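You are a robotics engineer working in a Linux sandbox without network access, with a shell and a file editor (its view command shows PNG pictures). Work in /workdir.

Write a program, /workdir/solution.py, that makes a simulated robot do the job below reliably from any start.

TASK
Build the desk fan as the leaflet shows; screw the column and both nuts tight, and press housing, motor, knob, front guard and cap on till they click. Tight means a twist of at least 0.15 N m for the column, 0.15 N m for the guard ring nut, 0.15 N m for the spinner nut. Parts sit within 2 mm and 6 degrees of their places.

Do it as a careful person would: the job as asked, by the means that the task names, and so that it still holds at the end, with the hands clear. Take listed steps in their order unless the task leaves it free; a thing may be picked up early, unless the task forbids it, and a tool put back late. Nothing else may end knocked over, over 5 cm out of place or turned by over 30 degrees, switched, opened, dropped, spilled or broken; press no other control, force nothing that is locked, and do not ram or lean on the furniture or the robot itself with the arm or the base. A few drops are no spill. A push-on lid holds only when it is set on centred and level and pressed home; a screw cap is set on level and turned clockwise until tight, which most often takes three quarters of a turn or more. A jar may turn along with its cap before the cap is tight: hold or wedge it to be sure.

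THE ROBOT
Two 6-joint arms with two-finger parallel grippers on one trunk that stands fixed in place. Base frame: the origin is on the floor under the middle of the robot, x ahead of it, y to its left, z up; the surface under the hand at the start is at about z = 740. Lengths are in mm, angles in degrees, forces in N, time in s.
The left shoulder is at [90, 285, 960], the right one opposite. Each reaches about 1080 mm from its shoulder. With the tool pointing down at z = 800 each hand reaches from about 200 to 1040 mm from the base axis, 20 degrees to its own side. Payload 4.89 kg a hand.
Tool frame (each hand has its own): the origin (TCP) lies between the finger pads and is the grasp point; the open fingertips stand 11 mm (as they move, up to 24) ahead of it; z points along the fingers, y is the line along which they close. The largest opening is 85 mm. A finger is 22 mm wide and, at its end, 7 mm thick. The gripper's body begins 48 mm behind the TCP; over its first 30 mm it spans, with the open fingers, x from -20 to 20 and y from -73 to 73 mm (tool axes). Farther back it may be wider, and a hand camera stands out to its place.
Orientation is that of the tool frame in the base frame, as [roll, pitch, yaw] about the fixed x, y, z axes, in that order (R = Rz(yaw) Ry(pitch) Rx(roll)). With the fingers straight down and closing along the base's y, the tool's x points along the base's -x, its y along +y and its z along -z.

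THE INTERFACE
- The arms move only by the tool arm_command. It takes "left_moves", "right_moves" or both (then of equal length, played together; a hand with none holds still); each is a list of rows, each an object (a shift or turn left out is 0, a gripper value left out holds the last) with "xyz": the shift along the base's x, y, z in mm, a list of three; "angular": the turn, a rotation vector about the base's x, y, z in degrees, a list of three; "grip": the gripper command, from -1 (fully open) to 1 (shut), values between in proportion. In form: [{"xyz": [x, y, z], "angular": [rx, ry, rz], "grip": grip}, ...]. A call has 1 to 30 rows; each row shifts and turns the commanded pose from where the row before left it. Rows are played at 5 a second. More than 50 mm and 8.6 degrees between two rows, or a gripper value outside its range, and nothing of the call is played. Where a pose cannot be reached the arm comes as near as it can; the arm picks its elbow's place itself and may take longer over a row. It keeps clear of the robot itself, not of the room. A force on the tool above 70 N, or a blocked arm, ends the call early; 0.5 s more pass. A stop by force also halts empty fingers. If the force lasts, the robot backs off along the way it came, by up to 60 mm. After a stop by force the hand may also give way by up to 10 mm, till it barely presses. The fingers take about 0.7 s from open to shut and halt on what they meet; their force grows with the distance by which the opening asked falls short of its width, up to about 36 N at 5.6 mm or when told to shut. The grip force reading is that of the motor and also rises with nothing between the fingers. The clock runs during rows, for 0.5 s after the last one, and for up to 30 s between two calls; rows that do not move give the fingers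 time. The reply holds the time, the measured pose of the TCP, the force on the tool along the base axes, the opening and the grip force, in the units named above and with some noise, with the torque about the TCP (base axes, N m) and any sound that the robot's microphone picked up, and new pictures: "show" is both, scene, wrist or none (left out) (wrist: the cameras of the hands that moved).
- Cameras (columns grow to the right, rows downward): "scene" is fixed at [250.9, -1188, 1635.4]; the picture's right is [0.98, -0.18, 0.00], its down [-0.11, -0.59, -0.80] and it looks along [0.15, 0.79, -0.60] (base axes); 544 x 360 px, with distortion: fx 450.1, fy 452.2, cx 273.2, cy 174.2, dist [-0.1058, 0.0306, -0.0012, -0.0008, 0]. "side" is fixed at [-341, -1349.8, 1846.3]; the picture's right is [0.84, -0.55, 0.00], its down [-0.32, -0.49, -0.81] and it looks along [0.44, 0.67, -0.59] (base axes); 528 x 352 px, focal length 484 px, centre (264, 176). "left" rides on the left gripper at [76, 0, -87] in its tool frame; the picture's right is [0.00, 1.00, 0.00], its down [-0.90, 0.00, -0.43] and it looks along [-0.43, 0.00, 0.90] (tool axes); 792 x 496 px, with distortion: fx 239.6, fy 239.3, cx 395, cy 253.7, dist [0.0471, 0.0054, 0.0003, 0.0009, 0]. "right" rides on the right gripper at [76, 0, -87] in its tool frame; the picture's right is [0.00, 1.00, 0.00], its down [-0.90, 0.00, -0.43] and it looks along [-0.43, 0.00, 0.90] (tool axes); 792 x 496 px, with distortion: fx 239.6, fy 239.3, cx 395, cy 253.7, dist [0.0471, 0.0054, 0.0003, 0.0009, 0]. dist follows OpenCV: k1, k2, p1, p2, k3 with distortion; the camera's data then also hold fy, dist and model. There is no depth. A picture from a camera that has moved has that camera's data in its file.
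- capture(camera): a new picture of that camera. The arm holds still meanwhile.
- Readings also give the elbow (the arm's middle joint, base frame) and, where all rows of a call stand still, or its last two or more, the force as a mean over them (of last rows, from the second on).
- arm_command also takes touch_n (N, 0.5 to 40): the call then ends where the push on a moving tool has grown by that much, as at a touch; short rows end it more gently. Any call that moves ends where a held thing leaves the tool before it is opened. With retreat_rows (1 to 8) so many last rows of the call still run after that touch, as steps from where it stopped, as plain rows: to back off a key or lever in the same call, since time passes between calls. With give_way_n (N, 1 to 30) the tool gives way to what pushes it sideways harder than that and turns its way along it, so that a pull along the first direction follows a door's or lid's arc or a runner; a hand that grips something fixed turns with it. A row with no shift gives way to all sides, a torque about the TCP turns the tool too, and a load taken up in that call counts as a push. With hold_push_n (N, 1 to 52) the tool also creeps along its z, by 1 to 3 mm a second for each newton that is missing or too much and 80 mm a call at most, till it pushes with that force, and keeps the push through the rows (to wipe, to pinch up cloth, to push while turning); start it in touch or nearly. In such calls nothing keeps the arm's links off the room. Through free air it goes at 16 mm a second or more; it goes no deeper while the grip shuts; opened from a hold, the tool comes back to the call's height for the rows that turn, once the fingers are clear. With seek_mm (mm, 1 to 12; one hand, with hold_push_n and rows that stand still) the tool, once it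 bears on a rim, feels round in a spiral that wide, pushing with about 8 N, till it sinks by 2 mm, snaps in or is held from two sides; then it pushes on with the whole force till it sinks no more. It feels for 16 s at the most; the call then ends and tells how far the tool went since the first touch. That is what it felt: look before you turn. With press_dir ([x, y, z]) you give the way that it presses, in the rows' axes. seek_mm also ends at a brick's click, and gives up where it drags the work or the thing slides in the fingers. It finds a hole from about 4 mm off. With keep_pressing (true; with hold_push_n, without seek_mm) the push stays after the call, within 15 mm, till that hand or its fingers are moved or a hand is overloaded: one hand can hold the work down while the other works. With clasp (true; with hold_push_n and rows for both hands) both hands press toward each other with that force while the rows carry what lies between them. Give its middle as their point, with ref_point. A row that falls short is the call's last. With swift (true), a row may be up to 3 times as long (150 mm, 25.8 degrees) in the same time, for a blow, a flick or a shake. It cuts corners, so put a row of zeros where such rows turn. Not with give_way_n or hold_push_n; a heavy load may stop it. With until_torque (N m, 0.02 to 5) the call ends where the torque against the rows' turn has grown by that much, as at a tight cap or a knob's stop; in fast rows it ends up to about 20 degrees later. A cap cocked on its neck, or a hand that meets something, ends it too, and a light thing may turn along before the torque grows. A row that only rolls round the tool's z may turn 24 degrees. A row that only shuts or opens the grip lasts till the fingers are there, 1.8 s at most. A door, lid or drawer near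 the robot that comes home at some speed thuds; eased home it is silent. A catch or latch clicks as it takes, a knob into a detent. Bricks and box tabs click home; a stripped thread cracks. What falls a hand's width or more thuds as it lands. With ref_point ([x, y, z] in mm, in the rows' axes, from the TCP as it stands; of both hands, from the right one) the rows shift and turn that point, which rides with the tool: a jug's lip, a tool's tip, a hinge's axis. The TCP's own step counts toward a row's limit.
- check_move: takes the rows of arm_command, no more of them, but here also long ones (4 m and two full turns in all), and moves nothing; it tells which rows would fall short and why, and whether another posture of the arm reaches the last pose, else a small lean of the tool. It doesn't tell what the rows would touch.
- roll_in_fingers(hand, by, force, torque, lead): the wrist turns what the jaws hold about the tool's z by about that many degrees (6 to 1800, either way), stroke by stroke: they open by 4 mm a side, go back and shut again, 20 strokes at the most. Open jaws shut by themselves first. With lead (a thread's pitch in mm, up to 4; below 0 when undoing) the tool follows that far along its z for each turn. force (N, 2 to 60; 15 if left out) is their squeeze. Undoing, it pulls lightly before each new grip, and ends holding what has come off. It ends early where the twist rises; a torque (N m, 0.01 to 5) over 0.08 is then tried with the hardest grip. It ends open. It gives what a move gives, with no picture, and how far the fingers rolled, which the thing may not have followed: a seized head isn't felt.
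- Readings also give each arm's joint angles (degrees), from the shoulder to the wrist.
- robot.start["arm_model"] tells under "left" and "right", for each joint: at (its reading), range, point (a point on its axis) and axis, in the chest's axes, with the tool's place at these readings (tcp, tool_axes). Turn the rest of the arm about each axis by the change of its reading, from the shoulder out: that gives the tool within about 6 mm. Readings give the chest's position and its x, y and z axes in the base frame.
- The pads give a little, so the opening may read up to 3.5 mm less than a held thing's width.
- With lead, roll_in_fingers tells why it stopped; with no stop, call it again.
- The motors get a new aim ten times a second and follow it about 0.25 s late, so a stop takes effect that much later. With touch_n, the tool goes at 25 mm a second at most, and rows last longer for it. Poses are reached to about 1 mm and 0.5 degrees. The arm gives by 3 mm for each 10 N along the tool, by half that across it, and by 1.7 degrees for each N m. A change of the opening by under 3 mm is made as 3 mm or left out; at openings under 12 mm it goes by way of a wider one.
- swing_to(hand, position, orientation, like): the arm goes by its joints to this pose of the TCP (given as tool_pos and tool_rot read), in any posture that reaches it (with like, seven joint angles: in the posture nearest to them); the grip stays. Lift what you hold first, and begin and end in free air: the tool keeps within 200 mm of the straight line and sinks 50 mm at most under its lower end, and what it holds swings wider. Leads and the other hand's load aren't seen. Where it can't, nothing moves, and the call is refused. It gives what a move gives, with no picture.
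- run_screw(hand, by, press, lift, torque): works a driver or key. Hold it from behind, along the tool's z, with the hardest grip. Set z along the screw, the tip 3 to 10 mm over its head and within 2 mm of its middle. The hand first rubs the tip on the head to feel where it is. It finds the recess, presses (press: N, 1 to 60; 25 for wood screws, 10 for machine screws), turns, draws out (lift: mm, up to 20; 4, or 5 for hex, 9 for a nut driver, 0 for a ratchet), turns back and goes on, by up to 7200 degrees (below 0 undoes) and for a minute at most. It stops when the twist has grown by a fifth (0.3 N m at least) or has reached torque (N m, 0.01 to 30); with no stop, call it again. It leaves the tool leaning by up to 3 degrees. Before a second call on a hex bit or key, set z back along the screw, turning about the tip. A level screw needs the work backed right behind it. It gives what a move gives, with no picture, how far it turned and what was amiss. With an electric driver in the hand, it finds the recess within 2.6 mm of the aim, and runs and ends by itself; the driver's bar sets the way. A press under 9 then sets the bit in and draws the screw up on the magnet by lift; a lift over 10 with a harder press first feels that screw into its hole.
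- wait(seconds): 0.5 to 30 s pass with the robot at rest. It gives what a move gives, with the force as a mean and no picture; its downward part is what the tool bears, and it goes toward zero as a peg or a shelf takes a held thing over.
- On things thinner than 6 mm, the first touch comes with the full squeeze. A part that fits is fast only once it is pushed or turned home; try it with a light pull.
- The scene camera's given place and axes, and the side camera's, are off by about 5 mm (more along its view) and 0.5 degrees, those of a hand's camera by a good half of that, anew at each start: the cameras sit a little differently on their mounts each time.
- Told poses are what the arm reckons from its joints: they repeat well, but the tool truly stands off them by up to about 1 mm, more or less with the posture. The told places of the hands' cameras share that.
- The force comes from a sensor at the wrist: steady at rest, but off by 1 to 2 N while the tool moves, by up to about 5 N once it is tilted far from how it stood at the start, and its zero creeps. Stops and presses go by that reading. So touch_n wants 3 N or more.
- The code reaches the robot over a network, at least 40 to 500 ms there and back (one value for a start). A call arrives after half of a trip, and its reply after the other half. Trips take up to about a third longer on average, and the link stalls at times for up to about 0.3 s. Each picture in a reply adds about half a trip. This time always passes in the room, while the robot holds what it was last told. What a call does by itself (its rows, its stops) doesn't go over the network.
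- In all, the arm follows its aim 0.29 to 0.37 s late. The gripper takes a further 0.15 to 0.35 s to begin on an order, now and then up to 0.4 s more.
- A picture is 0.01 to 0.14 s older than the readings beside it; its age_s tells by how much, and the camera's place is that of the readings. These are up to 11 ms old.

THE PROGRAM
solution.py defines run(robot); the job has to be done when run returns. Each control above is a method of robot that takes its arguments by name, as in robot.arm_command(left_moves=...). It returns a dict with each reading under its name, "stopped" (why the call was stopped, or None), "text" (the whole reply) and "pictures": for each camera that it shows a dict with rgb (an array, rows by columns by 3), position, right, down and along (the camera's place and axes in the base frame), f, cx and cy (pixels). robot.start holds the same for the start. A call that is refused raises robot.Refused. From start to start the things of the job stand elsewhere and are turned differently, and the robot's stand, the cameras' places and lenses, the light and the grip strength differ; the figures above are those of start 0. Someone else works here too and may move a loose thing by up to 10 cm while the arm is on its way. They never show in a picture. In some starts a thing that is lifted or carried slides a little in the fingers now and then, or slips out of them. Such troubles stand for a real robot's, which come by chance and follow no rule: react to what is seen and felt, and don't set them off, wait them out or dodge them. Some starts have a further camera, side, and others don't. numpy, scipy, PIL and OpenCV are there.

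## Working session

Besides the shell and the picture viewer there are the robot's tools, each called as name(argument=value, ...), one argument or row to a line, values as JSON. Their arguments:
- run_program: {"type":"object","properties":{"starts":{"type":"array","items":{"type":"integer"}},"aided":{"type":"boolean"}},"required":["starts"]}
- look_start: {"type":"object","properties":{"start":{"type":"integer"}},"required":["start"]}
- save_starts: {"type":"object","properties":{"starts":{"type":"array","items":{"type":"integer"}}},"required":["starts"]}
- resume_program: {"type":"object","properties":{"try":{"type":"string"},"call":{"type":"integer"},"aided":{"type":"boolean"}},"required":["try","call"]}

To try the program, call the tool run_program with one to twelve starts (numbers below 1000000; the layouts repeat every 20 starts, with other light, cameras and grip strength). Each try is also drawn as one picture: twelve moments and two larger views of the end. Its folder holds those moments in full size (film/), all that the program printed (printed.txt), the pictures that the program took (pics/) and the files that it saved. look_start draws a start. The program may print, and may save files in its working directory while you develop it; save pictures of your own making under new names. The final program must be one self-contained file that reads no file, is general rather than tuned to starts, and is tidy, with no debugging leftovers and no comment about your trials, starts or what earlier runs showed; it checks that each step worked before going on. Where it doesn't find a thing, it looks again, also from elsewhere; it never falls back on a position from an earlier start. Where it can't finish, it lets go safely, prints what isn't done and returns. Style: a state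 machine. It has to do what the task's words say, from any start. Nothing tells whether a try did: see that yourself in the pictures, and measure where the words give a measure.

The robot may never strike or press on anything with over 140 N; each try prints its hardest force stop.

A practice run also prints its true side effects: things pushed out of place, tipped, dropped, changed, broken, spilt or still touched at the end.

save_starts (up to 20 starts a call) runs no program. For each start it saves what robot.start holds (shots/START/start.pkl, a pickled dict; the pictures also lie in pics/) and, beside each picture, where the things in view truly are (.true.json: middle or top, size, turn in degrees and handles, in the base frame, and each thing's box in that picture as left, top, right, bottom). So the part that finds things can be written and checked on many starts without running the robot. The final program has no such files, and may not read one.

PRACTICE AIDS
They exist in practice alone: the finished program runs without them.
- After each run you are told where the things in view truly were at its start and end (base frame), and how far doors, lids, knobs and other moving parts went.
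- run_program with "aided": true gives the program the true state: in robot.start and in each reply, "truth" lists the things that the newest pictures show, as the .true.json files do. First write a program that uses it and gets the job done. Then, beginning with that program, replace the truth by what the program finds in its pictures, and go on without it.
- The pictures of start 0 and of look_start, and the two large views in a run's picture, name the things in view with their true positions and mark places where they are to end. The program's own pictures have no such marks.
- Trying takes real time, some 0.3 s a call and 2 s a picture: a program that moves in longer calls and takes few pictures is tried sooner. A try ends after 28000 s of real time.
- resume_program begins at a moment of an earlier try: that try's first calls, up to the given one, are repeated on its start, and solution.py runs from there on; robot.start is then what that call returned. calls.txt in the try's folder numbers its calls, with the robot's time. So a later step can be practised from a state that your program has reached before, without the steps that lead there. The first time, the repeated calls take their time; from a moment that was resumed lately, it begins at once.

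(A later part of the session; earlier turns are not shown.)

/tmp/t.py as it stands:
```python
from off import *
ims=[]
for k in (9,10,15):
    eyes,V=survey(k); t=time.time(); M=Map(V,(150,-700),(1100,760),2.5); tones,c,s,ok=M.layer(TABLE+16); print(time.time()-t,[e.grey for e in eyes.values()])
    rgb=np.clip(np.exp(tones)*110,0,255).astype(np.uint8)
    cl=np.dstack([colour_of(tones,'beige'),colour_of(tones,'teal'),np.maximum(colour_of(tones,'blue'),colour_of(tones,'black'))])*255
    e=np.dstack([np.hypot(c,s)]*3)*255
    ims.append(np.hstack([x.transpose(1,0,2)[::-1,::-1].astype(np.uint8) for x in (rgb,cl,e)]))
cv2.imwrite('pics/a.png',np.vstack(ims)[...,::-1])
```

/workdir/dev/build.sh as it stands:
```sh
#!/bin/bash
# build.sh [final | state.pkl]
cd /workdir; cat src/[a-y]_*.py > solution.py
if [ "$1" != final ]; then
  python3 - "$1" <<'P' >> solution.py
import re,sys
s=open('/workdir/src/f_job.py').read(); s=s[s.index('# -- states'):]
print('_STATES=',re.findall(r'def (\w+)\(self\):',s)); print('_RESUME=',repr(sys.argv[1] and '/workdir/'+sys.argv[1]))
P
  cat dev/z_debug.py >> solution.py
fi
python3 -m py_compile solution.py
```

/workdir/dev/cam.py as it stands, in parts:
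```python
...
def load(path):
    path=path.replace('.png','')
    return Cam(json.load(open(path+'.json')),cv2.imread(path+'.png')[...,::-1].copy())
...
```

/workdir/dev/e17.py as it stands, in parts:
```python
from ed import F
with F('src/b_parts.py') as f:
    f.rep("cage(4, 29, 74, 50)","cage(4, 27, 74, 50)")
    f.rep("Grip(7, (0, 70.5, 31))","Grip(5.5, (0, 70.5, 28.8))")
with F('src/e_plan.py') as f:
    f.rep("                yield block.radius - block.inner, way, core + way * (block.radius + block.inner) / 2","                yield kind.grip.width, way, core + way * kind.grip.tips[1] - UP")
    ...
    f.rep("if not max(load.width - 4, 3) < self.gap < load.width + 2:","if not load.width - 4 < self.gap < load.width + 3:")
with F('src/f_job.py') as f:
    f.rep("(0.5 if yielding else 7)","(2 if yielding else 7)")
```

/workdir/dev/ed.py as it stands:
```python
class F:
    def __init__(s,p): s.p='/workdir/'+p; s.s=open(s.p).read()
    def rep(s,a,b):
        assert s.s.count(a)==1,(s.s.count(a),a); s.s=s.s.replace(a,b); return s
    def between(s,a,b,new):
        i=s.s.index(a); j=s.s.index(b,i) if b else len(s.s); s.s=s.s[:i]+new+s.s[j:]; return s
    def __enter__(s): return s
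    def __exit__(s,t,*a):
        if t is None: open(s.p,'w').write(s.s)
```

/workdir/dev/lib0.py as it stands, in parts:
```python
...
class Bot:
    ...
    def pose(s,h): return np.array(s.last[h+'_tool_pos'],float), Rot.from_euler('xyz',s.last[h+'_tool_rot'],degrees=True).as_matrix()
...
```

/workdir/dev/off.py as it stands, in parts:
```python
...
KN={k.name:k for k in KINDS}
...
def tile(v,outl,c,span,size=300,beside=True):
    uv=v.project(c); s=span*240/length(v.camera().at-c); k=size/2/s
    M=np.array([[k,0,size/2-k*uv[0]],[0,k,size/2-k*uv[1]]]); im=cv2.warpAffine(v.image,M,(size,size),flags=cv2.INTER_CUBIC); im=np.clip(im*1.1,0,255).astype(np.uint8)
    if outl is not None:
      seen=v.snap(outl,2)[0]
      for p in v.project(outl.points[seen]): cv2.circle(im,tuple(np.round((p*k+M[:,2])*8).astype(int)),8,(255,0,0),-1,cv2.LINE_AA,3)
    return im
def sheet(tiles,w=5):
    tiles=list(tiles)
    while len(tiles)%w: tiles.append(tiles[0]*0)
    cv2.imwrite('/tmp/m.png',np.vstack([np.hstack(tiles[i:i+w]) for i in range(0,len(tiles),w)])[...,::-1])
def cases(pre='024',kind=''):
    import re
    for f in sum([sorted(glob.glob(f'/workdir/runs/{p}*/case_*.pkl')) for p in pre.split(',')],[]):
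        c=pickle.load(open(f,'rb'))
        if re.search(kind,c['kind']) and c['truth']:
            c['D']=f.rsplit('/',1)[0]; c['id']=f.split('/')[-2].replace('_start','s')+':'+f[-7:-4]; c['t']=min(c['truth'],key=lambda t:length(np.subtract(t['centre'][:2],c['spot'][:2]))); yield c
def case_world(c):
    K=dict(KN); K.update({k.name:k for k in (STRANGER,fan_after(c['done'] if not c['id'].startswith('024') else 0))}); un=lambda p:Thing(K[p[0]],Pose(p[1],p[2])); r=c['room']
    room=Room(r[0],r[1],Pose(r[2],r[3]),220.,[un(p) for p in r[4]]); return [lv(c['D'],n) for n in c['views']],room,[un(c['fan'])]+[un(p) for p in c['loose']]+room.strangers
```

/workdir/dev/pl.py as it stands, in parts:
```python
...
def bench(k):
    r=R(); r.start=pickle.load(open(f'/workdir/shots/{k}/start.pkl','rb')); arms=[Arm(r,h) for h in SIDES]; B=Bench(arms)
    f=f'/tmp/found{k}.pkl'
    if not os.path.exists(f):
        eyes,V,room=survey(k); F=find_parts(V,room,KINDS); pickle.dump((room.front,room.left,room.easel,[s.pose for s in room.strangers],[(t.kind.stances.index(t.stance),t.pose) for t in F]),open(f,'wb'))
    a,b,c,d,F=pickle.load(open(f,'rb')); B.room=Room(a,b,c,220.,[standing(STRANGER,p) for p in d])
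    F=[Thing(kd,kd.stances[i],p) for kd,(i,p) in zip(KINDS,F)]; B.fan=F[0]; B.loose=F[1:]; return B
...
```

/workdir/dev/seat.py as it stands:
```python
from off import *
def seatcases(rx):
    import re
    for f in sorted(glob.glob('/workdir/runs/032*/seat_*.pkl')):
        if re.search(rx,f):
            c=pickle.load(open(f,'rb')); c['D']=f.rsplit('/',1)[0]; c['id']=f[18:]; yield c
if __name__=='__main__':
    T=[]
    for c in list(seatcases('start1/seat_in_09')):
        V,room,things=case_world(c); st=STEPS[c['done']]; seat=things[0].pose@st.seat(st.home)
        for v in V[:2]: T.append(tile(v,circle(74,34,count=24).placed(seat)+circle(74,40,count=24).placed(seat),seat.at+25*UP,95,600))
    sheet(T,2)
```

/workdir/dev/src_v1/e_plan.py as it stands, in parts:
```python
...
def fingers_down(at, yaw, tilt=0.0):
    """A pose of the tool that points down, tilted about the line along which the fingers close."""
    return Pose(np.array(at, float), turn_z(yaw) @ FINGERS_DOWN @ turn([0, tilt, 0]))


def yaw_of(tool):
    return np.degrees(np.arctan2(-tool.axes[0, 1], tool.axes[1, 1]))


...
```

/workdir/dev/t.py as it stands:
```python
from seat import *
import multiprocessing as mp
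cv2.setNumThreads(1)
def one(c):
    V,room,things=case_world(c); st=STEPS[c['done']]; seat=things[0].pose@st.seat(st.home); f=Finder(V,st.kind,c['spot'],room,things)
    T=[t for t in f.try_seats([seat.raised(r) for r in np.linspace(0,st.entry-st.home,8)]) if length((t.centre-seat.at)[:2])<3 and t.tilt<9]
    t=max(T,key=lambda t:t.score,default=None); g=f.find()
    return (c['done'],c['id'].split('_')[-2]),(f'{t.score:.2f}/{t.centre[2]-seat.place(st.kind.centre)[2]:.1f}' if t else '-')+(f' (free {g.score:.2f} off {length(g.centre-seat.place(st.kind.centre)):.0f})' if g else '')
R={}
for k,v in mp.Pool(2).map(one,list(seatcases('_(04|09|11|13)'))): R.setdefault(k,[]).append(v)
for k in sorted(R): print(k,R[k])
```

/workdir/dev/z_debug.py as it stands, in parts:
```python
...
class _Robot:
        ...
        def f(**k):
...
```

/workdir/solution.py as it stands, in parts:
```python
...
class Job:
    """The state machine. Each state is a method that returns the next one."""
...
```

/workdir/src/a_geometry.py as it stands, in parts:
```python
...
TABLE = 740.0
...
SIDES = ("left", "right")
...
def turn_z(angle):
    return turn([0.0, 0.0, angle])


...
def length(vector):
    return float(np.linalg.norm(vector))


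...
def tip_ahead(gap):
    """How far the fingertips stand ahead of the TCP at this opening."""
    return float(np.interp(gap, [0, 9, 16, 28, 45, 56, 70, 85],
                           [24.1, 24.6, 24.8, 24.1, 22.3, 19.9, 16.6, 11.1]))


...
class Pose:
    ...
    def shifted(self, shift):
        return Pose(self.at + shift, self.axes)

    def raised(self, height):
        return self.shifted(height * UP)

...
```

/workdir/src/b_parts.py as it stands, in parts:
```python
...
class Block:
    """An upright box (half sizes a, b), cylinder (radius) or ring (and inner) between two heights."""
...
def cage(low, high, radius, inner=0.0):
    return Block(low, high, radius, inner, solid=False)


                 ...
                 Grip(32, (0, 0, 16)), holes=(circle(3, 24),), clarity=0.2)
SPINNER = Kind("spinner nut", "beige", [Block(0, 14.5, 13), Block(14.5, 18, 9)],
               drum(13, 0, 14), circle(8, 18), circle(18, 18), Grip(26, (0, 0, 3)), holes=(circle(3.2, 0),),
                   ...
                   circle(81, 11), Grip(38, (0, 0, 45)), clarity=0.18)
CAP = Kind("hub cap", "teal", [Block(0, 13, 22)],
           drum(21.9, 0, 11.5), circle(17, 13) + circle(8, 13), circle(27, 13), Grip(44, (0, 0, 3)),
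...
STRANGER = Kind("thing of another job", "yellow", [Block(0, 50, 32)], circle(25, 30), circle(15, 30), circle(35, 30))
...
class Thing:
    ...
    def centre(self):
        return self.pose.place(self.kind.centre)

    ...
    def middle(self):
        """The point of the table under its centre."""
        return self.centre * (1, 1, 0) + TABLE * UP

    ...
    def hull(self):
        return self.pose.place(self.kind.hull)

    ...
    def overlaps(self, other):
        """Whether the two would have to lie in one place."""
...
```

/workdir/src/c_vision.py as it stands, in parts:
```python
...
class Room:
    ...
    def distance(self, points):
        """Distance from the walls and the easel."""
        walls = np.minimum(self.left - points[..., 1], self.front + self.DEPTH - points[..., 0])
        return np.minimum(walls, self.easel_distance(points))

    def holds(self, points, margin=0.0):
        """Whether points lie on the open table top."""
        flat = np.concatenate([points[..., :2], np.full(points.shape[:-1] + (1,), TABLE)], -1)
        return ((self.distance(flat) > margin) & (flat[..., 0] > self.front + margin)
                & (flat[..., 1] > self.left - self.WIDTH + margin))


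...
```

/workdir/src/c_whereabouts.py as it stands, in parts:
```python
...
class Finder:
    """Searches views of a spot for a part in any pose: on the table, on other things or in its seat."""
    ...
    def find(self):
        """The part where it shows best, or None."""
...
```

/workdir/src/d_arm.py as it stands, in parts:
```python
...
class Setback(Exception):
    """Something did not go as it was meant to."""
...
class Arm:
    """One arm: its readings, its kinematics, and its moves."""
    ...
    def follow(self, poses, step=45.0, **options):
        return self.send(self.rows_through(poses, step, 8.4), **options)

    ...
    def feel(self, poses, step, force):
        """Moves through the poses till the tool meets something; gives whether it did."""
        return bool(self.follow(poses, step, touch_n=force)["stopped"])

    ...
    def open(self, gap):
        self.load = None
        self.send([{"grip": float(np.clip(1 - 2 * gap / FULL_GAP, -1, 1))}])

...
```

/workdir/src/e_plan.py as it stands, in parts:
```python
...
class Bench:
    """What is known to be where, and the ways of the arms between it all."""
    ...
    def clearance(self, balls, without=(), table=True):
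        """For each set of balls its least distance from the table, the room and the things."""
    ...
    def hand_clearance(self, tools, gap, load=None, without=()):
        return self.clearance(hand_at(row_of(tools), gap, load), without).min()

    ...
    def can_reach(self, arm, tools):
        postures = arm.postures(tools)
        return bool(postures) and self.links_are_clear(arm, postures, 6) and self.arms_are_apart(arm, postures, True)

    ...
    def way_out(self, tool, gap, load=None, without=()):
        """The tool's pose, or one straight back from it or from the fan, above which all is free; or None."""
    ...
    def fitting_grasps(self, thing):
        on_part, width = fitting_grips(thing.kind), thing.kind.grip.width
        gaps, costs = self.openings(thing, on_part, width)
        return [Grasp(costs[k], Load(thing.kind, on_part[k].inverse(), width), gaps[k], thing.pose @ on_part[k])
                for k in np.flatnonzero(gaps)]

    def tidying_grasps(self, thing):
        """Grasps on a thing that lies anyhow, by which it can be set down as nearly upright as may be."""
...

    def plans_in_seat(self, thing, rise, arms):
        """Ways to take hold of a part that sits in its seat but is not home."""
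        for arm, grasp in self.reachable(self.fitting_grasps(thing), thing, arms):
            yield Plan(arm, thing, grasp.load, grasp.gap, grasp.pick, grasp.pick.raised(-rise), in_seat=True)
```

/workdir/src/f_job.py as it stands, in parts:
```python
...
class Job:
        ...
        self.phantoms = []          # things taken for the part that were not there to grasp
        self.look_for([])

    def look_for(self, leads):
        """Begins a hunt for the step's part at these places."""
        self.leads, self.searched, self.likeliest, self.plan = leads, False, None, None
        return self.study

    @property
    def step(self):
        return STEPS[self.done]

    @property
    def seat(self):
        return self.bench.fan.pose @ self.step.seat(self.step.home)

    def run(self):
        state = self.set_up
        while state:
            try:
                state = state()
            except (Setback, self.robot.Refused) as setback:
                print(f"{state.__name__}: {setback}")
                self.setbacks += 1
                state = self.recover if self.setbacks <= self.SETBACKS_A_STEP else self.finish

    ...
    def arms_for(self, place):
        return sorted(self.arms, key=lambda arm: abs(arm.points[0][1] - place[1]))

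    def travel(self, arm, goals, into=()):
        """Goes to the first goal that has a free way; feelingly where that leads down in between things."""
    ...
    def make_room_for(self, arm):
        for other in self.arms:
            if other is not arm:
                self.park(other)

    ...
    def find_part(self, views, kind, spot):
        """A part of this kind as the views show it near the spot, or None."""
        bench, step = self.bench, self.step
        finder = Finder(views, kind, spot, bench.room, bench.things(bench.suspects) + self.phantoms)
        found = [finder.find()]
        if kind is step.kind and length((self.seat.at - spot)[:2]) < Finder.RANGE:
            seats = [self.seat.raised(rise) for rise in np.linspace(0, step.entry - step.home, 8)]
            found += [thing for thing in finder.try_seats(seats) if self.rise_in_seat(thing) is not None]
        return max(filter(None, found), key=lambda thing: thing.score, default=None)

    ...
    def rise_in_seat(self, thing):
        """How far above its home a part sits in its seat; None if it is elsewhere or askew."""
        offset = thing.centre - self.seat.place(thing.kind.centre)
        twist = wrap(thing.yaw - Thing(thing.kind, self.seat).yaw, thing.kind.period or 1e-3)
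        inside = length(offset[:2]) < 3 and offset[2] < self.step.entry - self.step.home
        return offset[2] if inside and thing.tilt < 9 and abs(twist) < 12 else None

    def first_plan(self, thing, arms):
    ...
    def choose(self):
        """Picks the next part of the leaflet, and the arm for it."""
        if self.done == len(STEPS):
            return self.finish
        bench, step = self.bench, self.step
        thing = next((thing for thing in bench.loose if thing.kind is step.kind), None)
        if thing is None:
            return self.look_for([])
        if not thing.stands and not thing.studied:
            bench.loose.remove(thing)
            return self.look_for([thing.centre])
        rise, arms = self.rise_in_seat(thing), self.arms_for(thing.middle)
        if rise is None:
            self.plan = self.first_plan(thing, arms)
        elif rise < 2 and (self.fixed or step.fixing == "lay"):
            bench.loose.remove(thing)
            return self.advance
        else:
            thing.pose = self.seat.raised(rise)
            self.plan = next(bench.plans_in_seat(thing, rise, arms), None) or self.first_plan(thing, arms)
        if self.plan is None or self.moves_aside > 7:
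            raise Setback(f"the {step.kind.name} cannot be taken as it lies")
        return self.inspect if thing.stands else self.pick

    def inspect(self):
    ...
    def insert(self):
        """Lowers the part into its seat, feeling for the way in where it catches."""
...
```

```bash
cd /workdir/dev; cat > t2.py <<'E'
from off import *
for c in cases('025','guard$'):
    if c['id'] in('025s9:133','025s4:143'): print(c['id'],c['kind'],c['t'],c['spot'].round(),c['fan'][1].round(),len(c['views']))
E
python3 t2.py; python3 fp.py 025,026,027,028,029,03 'spinner|cap' | tail -1 | cut -c1-1500
python3 - <<'E'
from ed import F
with F('src/b_parts.py') as f:
    f.rep("[Block(0, 14.5, 13), Block(14.5, 18, 9)]","[Block(0, 14, 13), cage(14, 18, 9)]")
    f.rep('"teal", [Block(0, 13, 22)]','"teal", [Block(0, 11.2, 22), cage(11.2, 13, 20)]')
E
python3 fp.py 025,026,027,028,029,03 'spinner|cap' | tail -1 | cut -c1-1500
```

```text
025s4:143 rear guard {'name': 'rear guard', 'centre': [642.0, -17.0, 915.0], 'size': [148.0, 148.0, 40.0], 'yaw': -166.0, 'tilt': 27, 'foot_top_z': [860.0, 969.0], 'seen': 143} [640. -13. 755.] [640. -18. 740.] 5
025s9:133 front guard {'name': 'front guard', 'centre': [734.0, 87.0, 767.0], 'size': [149.0, 149.0, 54.0], 'yaw': -32.0, 'tilt': 180, 'foot_top_z': [740.0, 794.0], 'seen': 133} [ 672. -157.  755.] [582.  14. 740.] 5
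 cap 1.17 |  cap 1.17 |  cap 1.17 |  cap 1.13 |  cap 1.08 |  cap 1.16 |  cap 1.19 |  cap 1.10 |  cap 1.22 |  cap 1.20 |  cap 1.16 |  cap 1.15 |  cap 1.09 |  cap 1.16 |  cap 1.20 | 031s12:102 ner nut NONE | 031s12:107 ner nut NONE | 031s12:124 ner nut NONE | 031s12:129 ner nut NONE | BAD 031s12:134 ner nut s0.39 e[302,-89,-134] t85/168 | BAD 031s12:139 ner nut s0.33 e[303,-87,-133] t81/168 | 031s12:144 ner nut NONE | 031s12:161 ner nut NONE | 031s12:166 ner nut NONE | 031s12:171 ner nut NONE | BAD 031s12:176 ner nut s0.42 e[303,-87,-130] t87/168 | 031s12:181 ner nut NONE | 031s12:198 ner nut NONE | 031s12:203 ner nut NONE | 031s12:208 ner nut NONE | 031s12:213 ner nut NONE | 031s12:230 ner nut NONE | 031s12:235 ner nut NONE | 031s12:240 ner nut NONE | 031s12:245 ner nut NONE | 031s12:262 ner nut NONE | 031s12:267 ner nut NONE | BAD 031s12:272 ner nut s0.42 e[303,-88,-130] t87/168 | 031s12:277 ner nut NONE | 031s12:294 ner nut NONE | BAD 031s12:299 ner nut s0.40 e[302,-88,-131] t85/168 | BAD 031s12:304 ner nut s0.36 e[303,-88,-131] t83/168 | 031s12:309 ner nut NONE | 031s12:314 ner nut NONE | BAD 031s12:331 ner nut s0.37 e[308,-89,-124] t75/168 | BAD 031s12:336 ner nut s0.45 e[303,-87,-133] t83/168 | 031s12:341 ner nut NONE | 031s12:346 ner nut NONE | 031s12:351 ner nut NONE | 031s12:356 ner nut NONE | 031s12:373 ner nut NONE | BAD 031s12:378 ner nut s0.39 e[302,-89,-134] t86/168 | BAD 031s12:383 ner nut s0.36 e[303,-89,-132] t82/168 | 031s12:388 ner nut NONE | 031s12:393 ner n
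 cap 1.20 |  cap 1.19 |  cap 1.23 |  cap 1.19 |  cap 1.11 |  cap 1.19 |  cap 1.23 |  cap 1.14 |  cap 1.23 |  cap 1.23 |  cap 1.17 |  cap 1.16 |  cap 1.14 |  cap 1.18 |  cap 1.21 | 031s12:102 ner nut NONE | 031s12:107 ner nut NONE | 031s12:124 ner nut NONE | BAD 031s12:129 ner nut s0.33 e[234,-757,-145] t94/168 | BAD 031s12:134 ner nut s0.34 e[305,-88,-136] t94/168 | BAD 031s12:139 ner nut s0.34 e[307,-89,-130] t103/168 | 031s12:144 ner nut NONE | 031s12:161 ner nut NONE | BAD 031s12:166 ner nut s0.36 e[303,-290,-146] t90/168 | 031s12:171 ner nut NONE | BAD 031s12:176 ner nut s0.34 e[301,-7,-138] t96/168 | 031s12:181 ner nut NONE | 031s12:198 ner nut NONE | 031s12:203 ner nut NONE | BAD 031s12:208 ner nut s0.33 e[301,19,-144] t94/168 | 031s12:213 ner nut NONE | BAD 031s12:230 ner nut s0.34 e[301,-285,-144] t95/168 | 031s12:235 ner nut NONE | BAD 031s12:240 ner nut s0.36 e[301,18,-144] t93/168 | 031s12:245 ner nut NONE | 031s12:262 ner nut NONE | 031s12:267 ner nut NONE | 031s12:272 ner nut NONE | 031s12:277 ner nut NONE | 031s12:294 ner nut NONE | BAD 031s12:299 ner nut s0.34 e[305,-88,-136] t95/168 | BAD 031s12:304 ner nut s0.35 e[306,-89,-128] t103/168 | BAD 031s12:309 ner nut s0.33 e[234,-757,-145] t94/168 | 031s12:314 ner nut NONE | BAD 031s12:331 ner nut s0.38 e[310,-87,-130] t74/168 | BAD 031s12:336 ner nut s0.40 e[302,-88,-137] t84/168 | 031s12:341 ner nut NONE | BAD 031s12:346 ner nut s0.37 e[305,-292,-146] t94/168 | 031s12:351 ner nut NONE | 031s12:356 ner nut NONE | 
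```

```bash
cd /workdir/dev; V=1 python3 fp.py 024,025,026,027,028,029,03 'spinner' '^(?!031s12)' | tail -1 | cut -c1-1500
```

```text
ok  024s14:038 ner nut s1.24 e[-2,0,1] t179/180 | ok  024s6:086 ner nut s1.21 e[1,0,1] t177/180 | ok  024s7:052 ner nut s1.18 e[0,-1,0] t177/180 | ok  024s8:083 ner nut s1.19 e[0,0,1] t177/180 | ok  031s17:162 ner nut s0.82 e[-1,-1,0] t0/0 S | ok  031s17:167 ner nut s0.90 e[0,-1,0] t0/0 S | BAD 031s17:175 ner nut s0.98 e[-1,-2,2] t14/0 | ok  031s17:181 ner nut s0.92 e[-1,-1,0] t0/0 S | ok  031s17:189 ner nut s1.23 e[0,-1,1] t178/180 | ok  031s17:194 ner nut s1.19 e[0,-2,1] t177/180 | ok  031s17:199 ner nut s1.22 e[0,-1,0] t179/180 | BAD 031s17:204 ner nut s0.75 e[-3,0,0] t97/85 | ok  031s17:209 ner nut s0.89 e[0,-1,0] t0/0 S | 031s18:247 ner nut NONE | 031s18:252 ner nut NONE | ok  031s18:269 ner nut s0.73 e[1,-2,1] t90/85 | BAD 031s18:274 ner nut s0.75 e[0,-5,1] t97/85 | ok  031s18:279 ner nut s0.96 e[1,-1,0] t0/0 S 18
```

```bash
cd /workdir/dev; sed -i 's/\[Block(0, 14, 13), cage(14, 18, 9)\]/[Block(0, 14.5, 13), Block(14.5, 18, 9)]/' ../src/b_parts.py; V=1 python3 fp.py 024,025,026,027,028,029,03 'spinner' '^(?!031s12)' | tail -1 | sed 's/ner nut//g' | cut -c1-1500;  sed -i 's/\[Block(0, 14.5, 13), Block(14.5, 18, 9)\]/[Block(0, 14, 13), Block(14, 18, 7)]/' ../src/b_parts.py; V=1 python3 fp.py 024,025,026,027,028,029,03 'spinner' '^(?!031s12)' | tail -1 | sed 's/ner nut//g'| cut -c1-1500
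cat > t2.py <<'E'
from seat import *
T=[]
for c in cases('031','spinner'):
    if c['id'] in('031s17:204','031s17:162'):
        V,room,things=case_world(c); T+=[tile(v,None,np.array(c['t']['centre']),22,240) for v in V]
sheet(T)
E
python3 t2.py
```

```text
ok  024s14:038  s1.09 e[-2,0,0] t180/180 | ok  024s6:086  s1.08 e[0,0,1] t180/180 | ok  024s7:052  s1.04 e[0,-1,0] t179/180 | ok  024s8:083  s1.03 e[0,0,1] t177/180 | ok  031s17:162  s0.75 e[-1,-1,0] t0/0 S | ok  031s17:167  s0.75 e[0,-1,0] t0/0 S | BAD 031s17:175  s0.79 e[-1,-2,2] t14/0 | ok  031s17:181  s0.73 e[-1,-1,0] t0/0 S | ok  031s17:189  s1.09 e[0,-1,1] t178/180 | ok  031s17:194  s1.04 e[0,-1,0] t180/180 | ok  031s17:199  s1.07 e[0,-1,0] t179/180 | ok  031s17:204  s0.70 e[0,-1,0] t87/85 | ok  031s17:209  s0.72 e[-1,-1,0] t0/0 S | 031s18:247  NONE | 031s18:252  NONE | ok  031s18:269  s0.73 e[1,-1,0] t92/85 | ok  031s18:274  s0.75 e[1,-1,-1] t87/85 | ok  031s18:279  s0.79 e[1,-1,0] t0/0 S 18
ok  024s14:038  s1.14 e[-2,0,0] t180/180 | ok  024s6:086  s1.11 e[1,0,1] t178/180 | ok  024s7:052  s1.07 e[0,-1,1] t176/180 | ok  024s8:083  s1.09 e[0,0,1] t178/180 | ok  031s17:162  s0.65 e[-1,-1,0] t0/0 S | ok  031s17:167  s0.68 e[0,-1,0] t0/0 S | BAD 031s17:175  s0.74 e[-1,-2,0] t175/0 | BAD 031s17:181  s0.72 e[-1,-1,-3] t172/0 | ok  031s17:189  s1.12 e[0,-1,1] t177/180 | ok  031s17:194  s1.09 e[0,-2,0] t178/180 | ok  031s17:199  s1.12 e[0,-1,0] t180/180 | ok  031s17:204  s0.70 e[0,-2,1] t83/85 | BAD 031s17:209  s0.70 e[-1,-2,-3] t169/0 | 031s18:247  NONE | 031s18:252  NONE | ok  031s18:269  s0.72 e[1,-1,1] t91/85 | ok  031s18:274  s0.74 e[1,-1,1] t85/85 | BAD 031s18:279  s0.74 e[1,-1,-2] t168/0 18
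```

View /tmp/m.png

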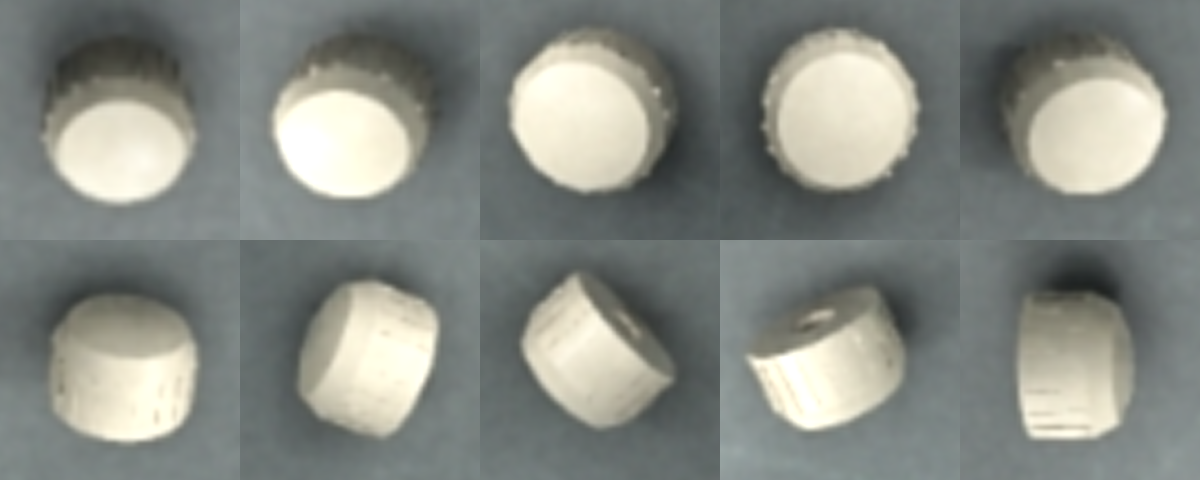

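```bash
cd /workdir/dev; sed -i 's/\[Block(0, 14, 13), Block(14, 18, 7)\]/[Block(0, 14, 13), Block(14, 18, 10.3)]/' ../src/b_parts.py; V=1 python3 fp.py 024,025,026,027,028,029,03 'spinner' '^(?!031s12)' | tail -1 | sed 's/ner nut//g' | cut -c1-1500; sed -i "s/seatcases('_(04|09|11|13)')/seatcases('_(12|14)')/" t.py; python3 t.py
```

```text
ok  024s14:038  s1.11 e[-1,0,1] t179/180 | ok  024s6:086  s1.08 e[1,0,0] t179/180 | ok  024s7:052  s1.06 e[0,-1,0] t178/180 | ok  024s8:083  s1.08 e[1,0,1] t177/180 | ok  031s17:162  s0.89 e[-1,-1,0] t0/0 S | ok  031s17:167  s0.91 e[0,-1,0] t0/0 S | ok  031s17:175  s0.96 e[-1,-2,0] t0/0 S | ok  031s17:181  s0.94 e[-1,-1,0] t0/0 S | ok  031s17:189  s1.10 e[0,-1,1] t178/180 | ok  031s17:194  s1.08 e[0,-1,0] t179/180 | ok  031s17:199  s1.09 e[0,-1,0] t178/180 | BAD 031s17:204  s0.68 e[-3,1,0] t95/85 | ok  031s17:209  s0.92 e[0,-1,0] t0/0 S | 031s18:247  NONE | 031s18:252  NONE | ok  031s18:269  s0.68 e[1,-2,1] t86/85 | BAD 031s18:274  s0.70 e[0,-4,1] t101/85 | ok  031s18:279  s0.91 e[1,-1,0] t0/0 S 18
(12, 'in') ['1.10/-0.1 (free 0.84 off 0)', '1.01/0.4 (free 0.76 off 1)', '1.09/-0.4 (free 0.84 off 1)']
(12, 'out') ['-', '-', '-']
(14, 'in') ['0.93/-1.1 (free 0.69 off 2)', '0.84/-0.6 (free 0.59 off 1)', '0.75/-0.9 (free 0.43 off 3)']
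(14, 'out') ['-', '-', '-']
```

```bash
cd /workdir/dev; python3 st.py 031_start7; python3 st.py 031_start8; cat pl.py | head -30; grep -n "cannot be taken" -B4 ../runs/031_start[78]/log.txt | grep "case_" | cut -c1-190 | sort -u -k4,4 | head
```

```text
031_start7 [3] finish c504 t1206 real 1 |  [3] D31 t39 t39 !choose:cannot be taken as it lies SEARCH t39 !choose:cannot be taken as it lies SEARCH t40 !choose:cannot be taken as it lies SEARCH t39 !choose:cannot be taken as it lies SEARCH t40 !choose:cannot be taken as it lies SEARCH t41 !choose:cannot be taken as it lies SEARCH t39 !choose:cannot be taken as it lies S
031_start8 [7] finish c1127 t2963 real  |  [3] D70 t0 t0 !choose:cannot be taken as it lies SEARCH t0 D27 t0 !carry:slipped out of the fingers t87 t90 aside89 t89 aside0 t0  [6] D46 t0 t0 D46 t91 t91 aside0 t0  [7] D122 none none SEARCH none none none !study:housing is not to be found SEARCH none none none !study:housing is not to be found SEARCH none none !study:housing is not to be found SEARCH none none none none none !study:housing is not to be found SEARCH none none none !study:housing is not to be found SEARCH none none none !s
import os; os.environ['OMP_NUM_THREADS']='1'; os.environ['OPENBLAS_NUM_THREADS']='1'
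from off import *
from multiprocessing import Pool
cv2.setNumThreads(1)
class R: pass
def bench(k):
    r=R(); r.start=pickle.load(open(f'/workdir/shots/{k}/start.pkl','rb')); arms=[Arm(r,h) for h in SIDES]; B=Bench(arms)
    f=f'/tmp/found{k}.pkl'
    if not os.path.exists(f):
        eyes,V,room=survey(k); F=find_parts(V,room,KINDS); pickle.dump((room.front,room.left,room.easel,[s.pose for s in room.strangers],[(t.kind.stances.index(t.stance),t.pose) for t in F]),open(f,'wb'))
    a,b,c,d,F=pickle.load(open(f,'rb')); B.room=Room(a,b,c,220.,[standing(STRANGER,p) for p in d])
    F=[Thing(kd,kd.stances[i],p) for kd,(i,p) in zip(KINDS,F)]; B.fan=F[0]; B.loose=F[1:]; return B
def one(k):
    B=bench(k); o=f'{k}:'; t0=time.time(); worst=0
    for i,st in enumerate(STEPS):
        B.fan=standing(fan_after(i),B.fan.pose); th=B.loose[0]; o+=f' {th.kind.name.split()[-1][:3]}='
        for n in range(4):
            arms=sorted(B.arms,key=lambda a:abs(a.points[0][1]-th.middle[1])); t=time.time()
            p=next(B.plans(th,st,arms),None); worst=max(worst,time.time()-t)
            if p is None: o+='NONE!!'; break
            tl=np.degrees(np.arccos(min(1,-p.pick.axes[2,2]))); o+=p.arm.side[0].upper()+(f'{tl:.0f}' if tl>1 else '')+('n' if p.gap<p.load.width+15 else '')
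            if next(B.outlooks(p.arm,th.middle+[0,0,th.kind.height*0+20],0),None) is None: o+='(nolook)'
            if not p.aside: break
            o+='>'; th=B.loose[0]=p.aside
        B.loose.pop(0)
    return o+f' {time.time()-t0:.0f}s worst {worst:.1f}'
if __name__=='__main__':
  with Pool(2) as p:
    for o in p.imap(one,[int(a) for a in sys.argv[1:]] or range(20)): print(o,flush=True)
../runs/031_start7/log.txt-99-    case_051 battery pack 5 views spot [634.0, -1.0, 759.0] FOUND [677.0, 64.0, 754.0] t39 score 1.18 err [0.7, 0.6, -0.8] tyaw -163.0 tilt 43 foot 740.0
```

```bash
cd /workdir/dev; grep -n "cannot be taken" -B5 ../runs/031_start8/log.txt | cut -c1-190; cat > t2.py <<'E'
from off import *
class R: pass
def world(c,k):
    r=R(); r.start=pickle.load(open(f'/workdir/shots/{k}/start.pkl','rb')); arms=[Arm(r,h) for h in SIDES]; B=Bench(arms)
    V,room,things=case_world(c); B.room=room; B.fan=things[0]; B.loose=[t for t in things[1:] if t.kind is not STRANGER]
    th=Finder(V,KN[c['kind']],c['spot'],room,things).find(); B.loose.insert(0,th); return B,th,V
if __name__=='__main__':
  T=[]
  for k,n in ((7,'051'),(8,None)):
    C=[c for c in cases(f'031_start{k}','battery')]; c=[c for c in C if c['id'].endswith(n)][0] if n else C[1]
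    B,th,V=world(c,k); print(c['id'],th.centre.round(),th.tilt,th.stands,B.fan.middle.round(),len(B.tidying_grasps(th)),len(B.fitting_grasps(th)),[(t.kind.name,round(float(t.distance(th.hull()).min()))) for t in B.things([th]) if t.distance(th.hull()).min()<40])
    T+=[tile(v,None,th.centre,70,300) for v in V[:4]]
  sheet(T,4)
E
python3 t2.py
```

```text
95-      c148 l 1x {} p[786.2, 33.4, 887.7] r[180.0, 0.3, 179.4] F[0.0, 0.2, -0.3] T[-0.05, -0.01, -0.02] g85.2
96-    case_050 battery pack 5 views spot [779.0, 34.0, 759.0] FOUND [840.0, 57.0, 751.0] t0 score 0.92 err [0.7, -0.2, 0.0] tyaw -49.0 tilt 0 foot 740.0
97-      c159 l 1x {} p[796.5, 37.2, 856.5] r[179.7, 0.0, 11.6] F[-0.5, 0.2, -0.4] T[-0.07, -0.08, -0.01] g85.2
98-    case_055 battery pack 5 views spot [840.0, 57.0, 751.0] FOUND [839.0, 57.0, 751.0] t0 score 0.85 err [0.4, -0.5, 0.0] tyaw -49.0 tilt 0 foot 740.0
99-[3] choose c169 t396 real 259 
100:  SETBACK the battery pack cannot be taken as it lies
031s7:051 [677.  64. 754.] 40.38360741850765 False [609.  20. 740.] 0 0 [('fan', -1)]
031s8:050 [840.  57. 751.] 0.0 True [746.  34. 740.] 40 4 [('fan', 19), ('speed knob', 0), ('hub cap', 30)]
```

View /tmp/m.png

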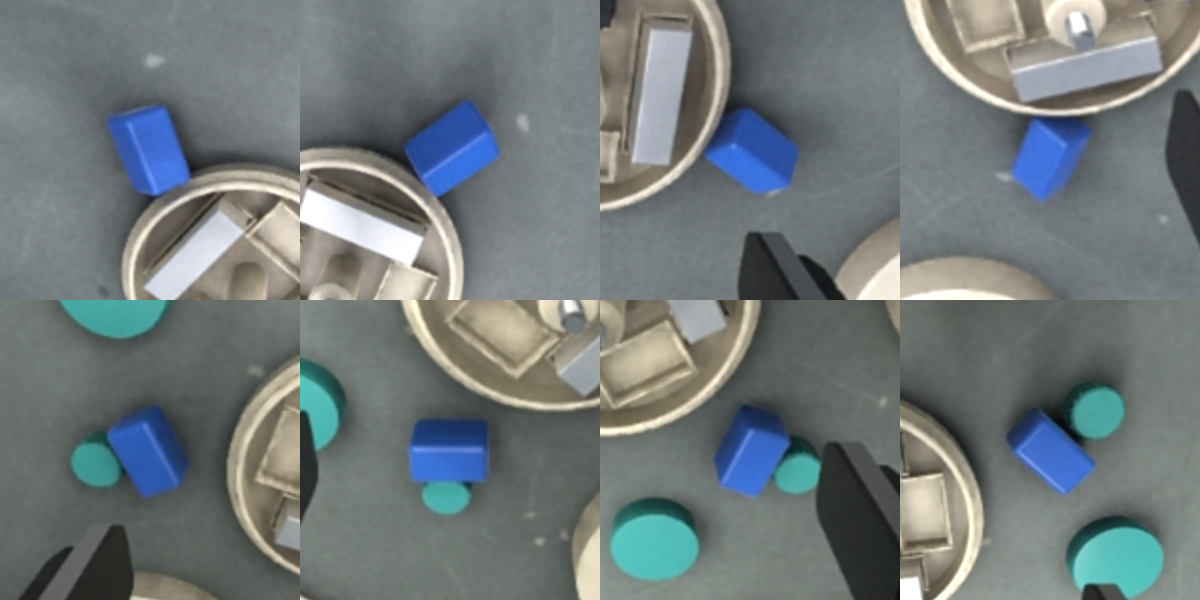

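```bash
cd /workdir/dev; python3 - <<'E'
from ed import F
with F('src/e_plan.py') as f:
    f.rep('''    def plans_in_seat(self''','''    def drags(self, thing, arms):
        """Ways to draw a part toward free table with shut fingertips on its top: the arm, its pose, its shift."""
        hull = np.c_[thing.hull(), np.zeros(len(thing.kind.hull))]
        shifts = [shift for shift in (40 * turn_z(angle)[0] for angle in range(0, 360, 20))
                  if self.room.holds(thing.middle + shift, 20)]
        shifts.sort(key=lambda shift: -sum(min(self.clearance(hull + (*share * shift, 0), [thing], False), 25)
                                           for share in (0.3, 0.6, 1)))
        for shift, arm, yaw in product(shifts[:4], arms, range(0, 360, 30)):
            tool = fingers_down((*thing.middle[:2], hull[:, 2].max() + tip_ahead(0)), yaw)
            tools = [tool.raised(40), tool, tool.shifted(shift)]
            if self.hand_clearance(tools, 0, None, [thing]) > 2 and self.can_reach(arm, tools) and self.way_out(tools[0], 0):
                yield arm, tool, shift

    def plans_in_seat(self''')
with F('src/f_job.py') as f:
    f.rep('''        if self.plan is None or self.moves_aside > 7:
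            raise Setback(f"the {step.kind.name} cannot be taken as it lies")
        return self.inspect if thing.stands else self.pick
''','''        if self.moves_aside > 7:
            self.moves_aside = 4
            raise Setback(f"the {step.kind.name} does not come to stand within reach")
        return self.drag if self.plan is None else self.inspect if thing.stands else self.pick

    def drag(self):
        """Draws a part that cannot be taken as it lies away from what is in the way."""
        thing = self.next_part
        arm, tool, shift = next(self.bench.drags(thing, self.arms_for(thing.middle)), (None,) * 3)
        if arm is None or thing.hull()[:, 2].min() > TABLE + 40:
            raise Setback(f"the {thing.kind.name} cannot be taken as it lies")
        self.moves_aside += 1
        self.make_room_for(arm)
        arm.open(0)
        self.travel(arm, [tool.raised(12)], [self.bench.fan] if thing.overlaps(self.bench.fan) else [])
        arm.feel([tool.raised(TABLE + 2 + tip_ahead(0) - tool.at[2])], 3, 3.5)
        arm.follow([arm.pose.shifted(shift)], 3, hold_push_n=4)
        arm.follow([tool.shifted(shift).raised(20)], 10)
        self.bench.loose.remove(thing)
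        return self.look_for([thing.centre + shift / 2])
''')
    f.rep('''        bench, step = self.bench, self.step
        thing = next((thing for thing in bench.loose if thing.kind is step.kind), None)
''','''        bench, step, thing = self.bench, self.step, self.next_part
''')
    f.rep('''    def run(self):
        state''','''    @property
    def next_part(self):
        return next((thing for thing in self.bench.loose if thing.kind is self.step.kind), None)

    def run(self):
        state''')
    f.rep('''        inside = length(offset[:2]) < 3 and offset[2] < self.step.entry - self.step.home
        return offset[2] if inside and thing.tilt < 9 and abs(twist) < 12 else None
''','''        slack = 2 if self.fixed and self.step.fixing != "lay" else 1
        inside = length(offset[:2]) < 3 * slack and offset[2] < self.step.entry - self.step.home
        return offset[2] if inside and thing.tilt < 9 * slack and abs(twist) < 12 else None
''')
E
cat >> t2.py <<'E'
  for k,n in ((7,'051'),(8,'050')):
    c=[c for c in cases(f'031_start{k}','battery') if c['id'].endswith(n)][0]; B,th,V=world(c,k)
    a,t,s=next(B.drags(th,B.arms)); print(a.side,t.at.round(),yaw_of(t),s.round())
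E
python3 t2.py | tail -2; grep -n "state_" -r ../runs/031_start7/log.txt | head -2; ls ../runs/031_start7 | grep state | sort -t_ -k2 -n | head; grep -n "choose" ../runs/031_start7/log.txt | head -6; grep -n "choose" ../runs/031_start8/log.txt | head -6
```

```text
left [677.  64. 793.] -0.0 [38. 14.  0.]
left [840.  57. 786.] -0.0 [31. 26.  0.]
state_57.pkl
state_81.pkl
state_101.pkl
state_116.pkl
state_141.pkl
state_177.pkl
state_217.pkl
state_258.pkl
state_299.pkl
state_340.pkl
20:[0] choose c57 t115 real 100 
40:[1] choose c81 t168 real 128 now [([609.0, 305.0, 751.0], 0), ([588.0, -5.0, 755.0], 0)]
56:[2] choose c101 t200 real 146 now [([629.0, 44.0, 755.0], 0), ([588.0, -5.0, 755.0], 0)]
72:[3] choose c116 t226 real 163 now [([580.0, 43.0, 763.0], 0)]
85:[3] choose c141 t284 real 204 
102:[3] choose c177 t366 real 260 
20:[0] choose c57 t133 real 100 
37:[1] choose c79 t198 real 129 now [([628.0, 190.0, 751.0], 0), ([745.0, 2.0, 755.0], 0)]
53:[2] choose c94 t227 real 146 now [([745.0, 66.0, 755.0], 0), ([746.0, 2.0, 755.0], 0)]
69:[3] choose c113 t265 real 168 now [([709.0, 35.0, 763.0], 0)]
82:[3] choose c135 t313 real 207 
99:[3] choose c169 t396 real 259 
```

```bash
cd /workdir/dev; ./build.sh runs/031_start7/state_141.pkl; cat >> ../solution.py <<'E'
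_adv=Job.advance
def advance(self):
    r=_adv(self); return r if self.done<5 else self.finish
Job.advance=advance
E
```

```text
(no output)
```

resume_program(
  try="031_start7",
  call=141,
  aided=true,
)

```text
start 7: the program ran to its end; ended at 442 s after 85 calls; force stops 0; side effects: none; picture: runs/033_start7/film.png
truly, at the start (base frame, mm): desk fan base middle [607.0, 19.0, 769.0], turned -130.0 degrees; ballast weight middle [609.0, 305.0, 751.0], turned 65.0 degrees; ballast weight middle [599.0, 411.0, 751.0], turned 179.0 degrees; battery pack middle [824.0, 428.0, 751.0], turned 111.0 degrees; speed switch middle [675.0, 137.0, 759.0], turned 148.0 degrees; base cover middle [821.0, 109.0, 755.0], turned -90.0 degrees; rear guard middle [814.0, 311.0, 760.0], turned -90.0 degrees; propeller middle [789.0, -189.0, 752.0], turned -178.0 degrees; column middle [678.0, 398.0, 754.0], turned 177.0 degrees; speed knob middle [872.0, 10.0, 747.0], turned 2.0 degrees; motor housing middle [635.0, -117.0, 770.0], turned -102.0 degrees; desk fan motor middle [621.0, -249.0, 778.0], turned -115.0 degrees; guard ring nut middle [683.0, -263.0, 746.0], turned -90.0 degrees; spinner nut middle [642.0, -377.0, 749.0], turned 138.0 degrees; front guard middle [879.0, -358.0, 767.0], turned -71.0 degrees; hub cap middle [759.0, -82.0, 747.0], turned 38.0 degrees
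truly, at the end (base frame, mm): desk fan base middle [608.0, 19.0, 769.0], turned -130.0 degrees; ballast weight middle [629.0, 44.0, 755.0], turned 50.0 degrees; ballast weight middle [588.0, -5.0, 755.0], turned 50.0 degrees; battery pack middle [665.0, 319.0, 751.0], turned 130.0 degrees; speed switch middle [580.0, 43.0, 763.0], turned -130.0 degrees; base cover middle [821.0, 109.0, 755.0], turned -90.0 degrees; rear guard middle [814.0, 311.0, 760.0], turned -90.0 degrees; propeller middle [789.0, -189.0, 752.0], turned -178.0 degrees; column middle [678.0, 398.0, 754.0], turned 177.0 degrees; speed knob middle [872.0, 10.0, 747.0], turned 2.0 degrees; motor housing middle [611.0, -199.0, 770.0], turned -102.0 degrees; desk fan motor middle [621.0, -249.0, 778.0], turned -115.0 degrees; guard ring nut middle [683.0, -263.0, 746.0], turned -90.0 degrees; spinner nut middle [642.0, -377.0, 749.0], turned 138.0 degrees; front guard middle [879.0, -358.0, 767.0], turned -71.0 degrees; hub cap middle [759.0, -82.0, 747.0], turned 38.0 degrees
inspect: the arm does not get to its place
study: the arm does not get to its place
search: the left hand has no free way
search: the left hand has no free way
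search: the left hand has no free way
search: the left hand has no free way
search: the left hand has no free way
search: the left hand has no free way
search: the left hand has no free way
search: the left hand has no free way
not fitted: battery pack, base cover, speed knob, column, motor housing, motor, rear guard, guard ring nut, propeller, spinner nut, front guard, hub cap
```

```bash
cd /workdir; cut -c1-250 runs/033_start7/log.txt | head -70; sed -n '205,232p' runs/033_start7/calls.txt | cut -c1-200
```

```text
[3] choose c0 t0 real 0 now []
[3] inspect c0 t0 real 0 
      c1 l 1x {} p[676.9, 306.5, 847.9] r[179.7, 0.0, -49.4] F[-0.4, 0.2, -0.3] T[0.01, -0.06, 0.0] g50.0
    v001 locate fan ok at [608.9, 20.3] yaw -129.9 moved 0.5 sup 0.88 sight 0.83 col 1.00/0.00 err [0.9, 1.3, 0.0] tyaw -130.0 tilt 0 foot 740.0
      c6 l 30x {} p[622.5, 212.5, 846.7] r[179.8, -0.1, -12.0] F[-0.2, 0.0, -0.7] T[0.04, -0.04, 0.0] g50.0 left hand out of reach, approached as far as the arm can: row 20 (row 20: joint 6 at its end (1 is at the shoulder); short by 4.0 mm and 5.0 d
      c7 l 2x {} p[622.3, 214.6, 846.9] r[179.8, -0.1, -12.0] F[-0.3, -0.5, -0.4] T[0.09, -0.05, 0.0] g50.0 left hand out of reach, approached as far as the arm can: row 1 (row 1: joint 6 at its end (1 is at the shoulder); short by 3.0 mm and 4.0 deg
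  SETBACK the arm does not get to its place
[3] recover c7 t309 real 9 
      c9 l 1x {} p[622.3, 214.5, 846.9] r[179.8, -0.1, -12.0] F[-0.1, -0.3, -0.4] T[0.06, -0.04, 0.0] g50.0
[3] study c10 t314 real 11 
      c11 l 1x {} p[622.4, 214.3, 886.2] r[179.8, -0.1, -11.5] F[0.2, -0.1, -0.2] T[0.06, 0.02, 0.01] g85.2
      c19 l 30x {} p[659.4, 331.7, 852.1] r[179.5, 0.4, -0.2] F[-0.3, 0.0, -0.5] T[0.06, -0.06, -0.01] g85.2 left hand out of reach, approached as far as the arm can: row 10 (row 10: joint 6 at its end (1 is at the shoulder); short by 1.0 mm and 4.0 
  SETBACK the arm does not get to its place
[3] recover c19 t337 real 21 
[3] study c20 t339 real 22 
[3] search c20 t339 real 22 
      c21 l 1x {} p[659.4, 331.8, 852.0] r[179.5, 0.4, -0.3] F[-0.6, -0.3, -0.4] T[0.09, -0.11, -0.02] g85.2
  SETBACK the left hand has no free way
[3] recover c28 t355 real 30 
[3] study c29 t357 real 30 
[3] search c29 t357 real 30 
      c30 l 1x {} p[719.7, 340.0, 1040.2] r[-180.0, 0.0, 179.8] F[-0.3, -0.2, -0.6] T[0.05, -0.03, 0.02] g85.2
  SETBACK the left hand has no free way
[3] recover c36 t367 real 36 
[3] study c37 t369 real 36 
[3] search c37 t369 real 36 
      c38 l 1x {} p[719.7, 340.0, 1040.2] r[-180.0, 0.0, -179.7] F[0.0, -0.4, -0.8] T[0.09, 0.01, 0.02] g85.2
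  SETBACK the left hand has no free way
[3] recover c44 t379 real 42 
[3] study c45 t381 real 43 
[3] search c45 t381 real 43 
      c46 l 1x {} p[720.0, 339.9, 1039.5] r[180.0, 0.0, 179.8] F[0.2, -0.6, -0.2] T[0.11, 0.04, 0.01] g85.2
  SETBACK the left hand has no free way
[3] recover c52 t391 real 48 
[3] study c53 t393 real 49 
[3] search c53 t393 real 49 
      c54 l 1x {} p[719.7, 339.7, 1039.3] r[-180.0, 0.0, -179.7] F[0.0, -0.2, 0.2] T[0.05, -0.02, 0.0] g85.2
  SETBACK the left hand has no free way
[3] recover c60 t403 real 54 
[3] study c61 t405 real 55 
[3] search c61 t405 real 55 
      c62 l 1x {} p[719.8, 339.7, 1040.8] r[180.0, 0.0, 179.8] F[-0.1, 0.0, -0.2] T[0.03, -0.02, -0.01] g85.2
  SETBACK the left hand has no free way
[3] recover c68 t415 real 60 
[3] study c69 t417 real 60 
[3] search c69 t417 real 60 
      c70 l 1x {} p[719.6, 340.0, 1040.1] r[-180.0, 0.0, 179.8] F[-0.1, 0.0, -0.7] T[0.02, 0.0, 0.03] g85.2
  SETBACK the left hand has no free way
[3] recover c76 t427 real 66 
[3] study c77 t429 real 66 
[3] search c77 t429 real 66 
      c78 l 1x {} p[719.4, 339.6, 1040.4] r[-179.9, 0.0, 179.9] F[0.4, -0.1, -0.6] T[0.04, 0.06, 0.01] g85.2
  SETBACK the left hand has no free way
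[3] finish c84 t439 real 72 
205 409.5 s arm_command
206 411.2 s arm_command
207 412.2 s arm_command
208 414.0 s arm_command
209 415.0 s arm_command
210 417.2 s wait
211 418.2 s arm_command
212 420.4 s arm_command
213 421.4 s arm_command
214 423.2 s arm_command
215 424.2 s arm_command
216 426.0 s arm_command
217 427.0 s arm_command
218 429.1 s wait
219 430.1 s arm_command
220 432.4 s arm_command
221 433.4 s arm_command
222 435.4 s arm_command
223 436.4 s arm_command
224 438.2 s arm_command
225 439.1 s arm_command
226 442.3 s arm_command
```

```bash
cd /workdir/dev; cat > ../solution.py <<'E'
def run(robot):
    s=robot.start
    for h in ('left','right'): print(h,s['arm_model'][h]['at'],s[h+'_joint angles'],s['arm_model'][h]['tcp'],s[h+'_tool_pos'],s['arm_model'][h]['tool_axes'],s[h+'_tool_rot'])
E
```

```text
(no output)
```

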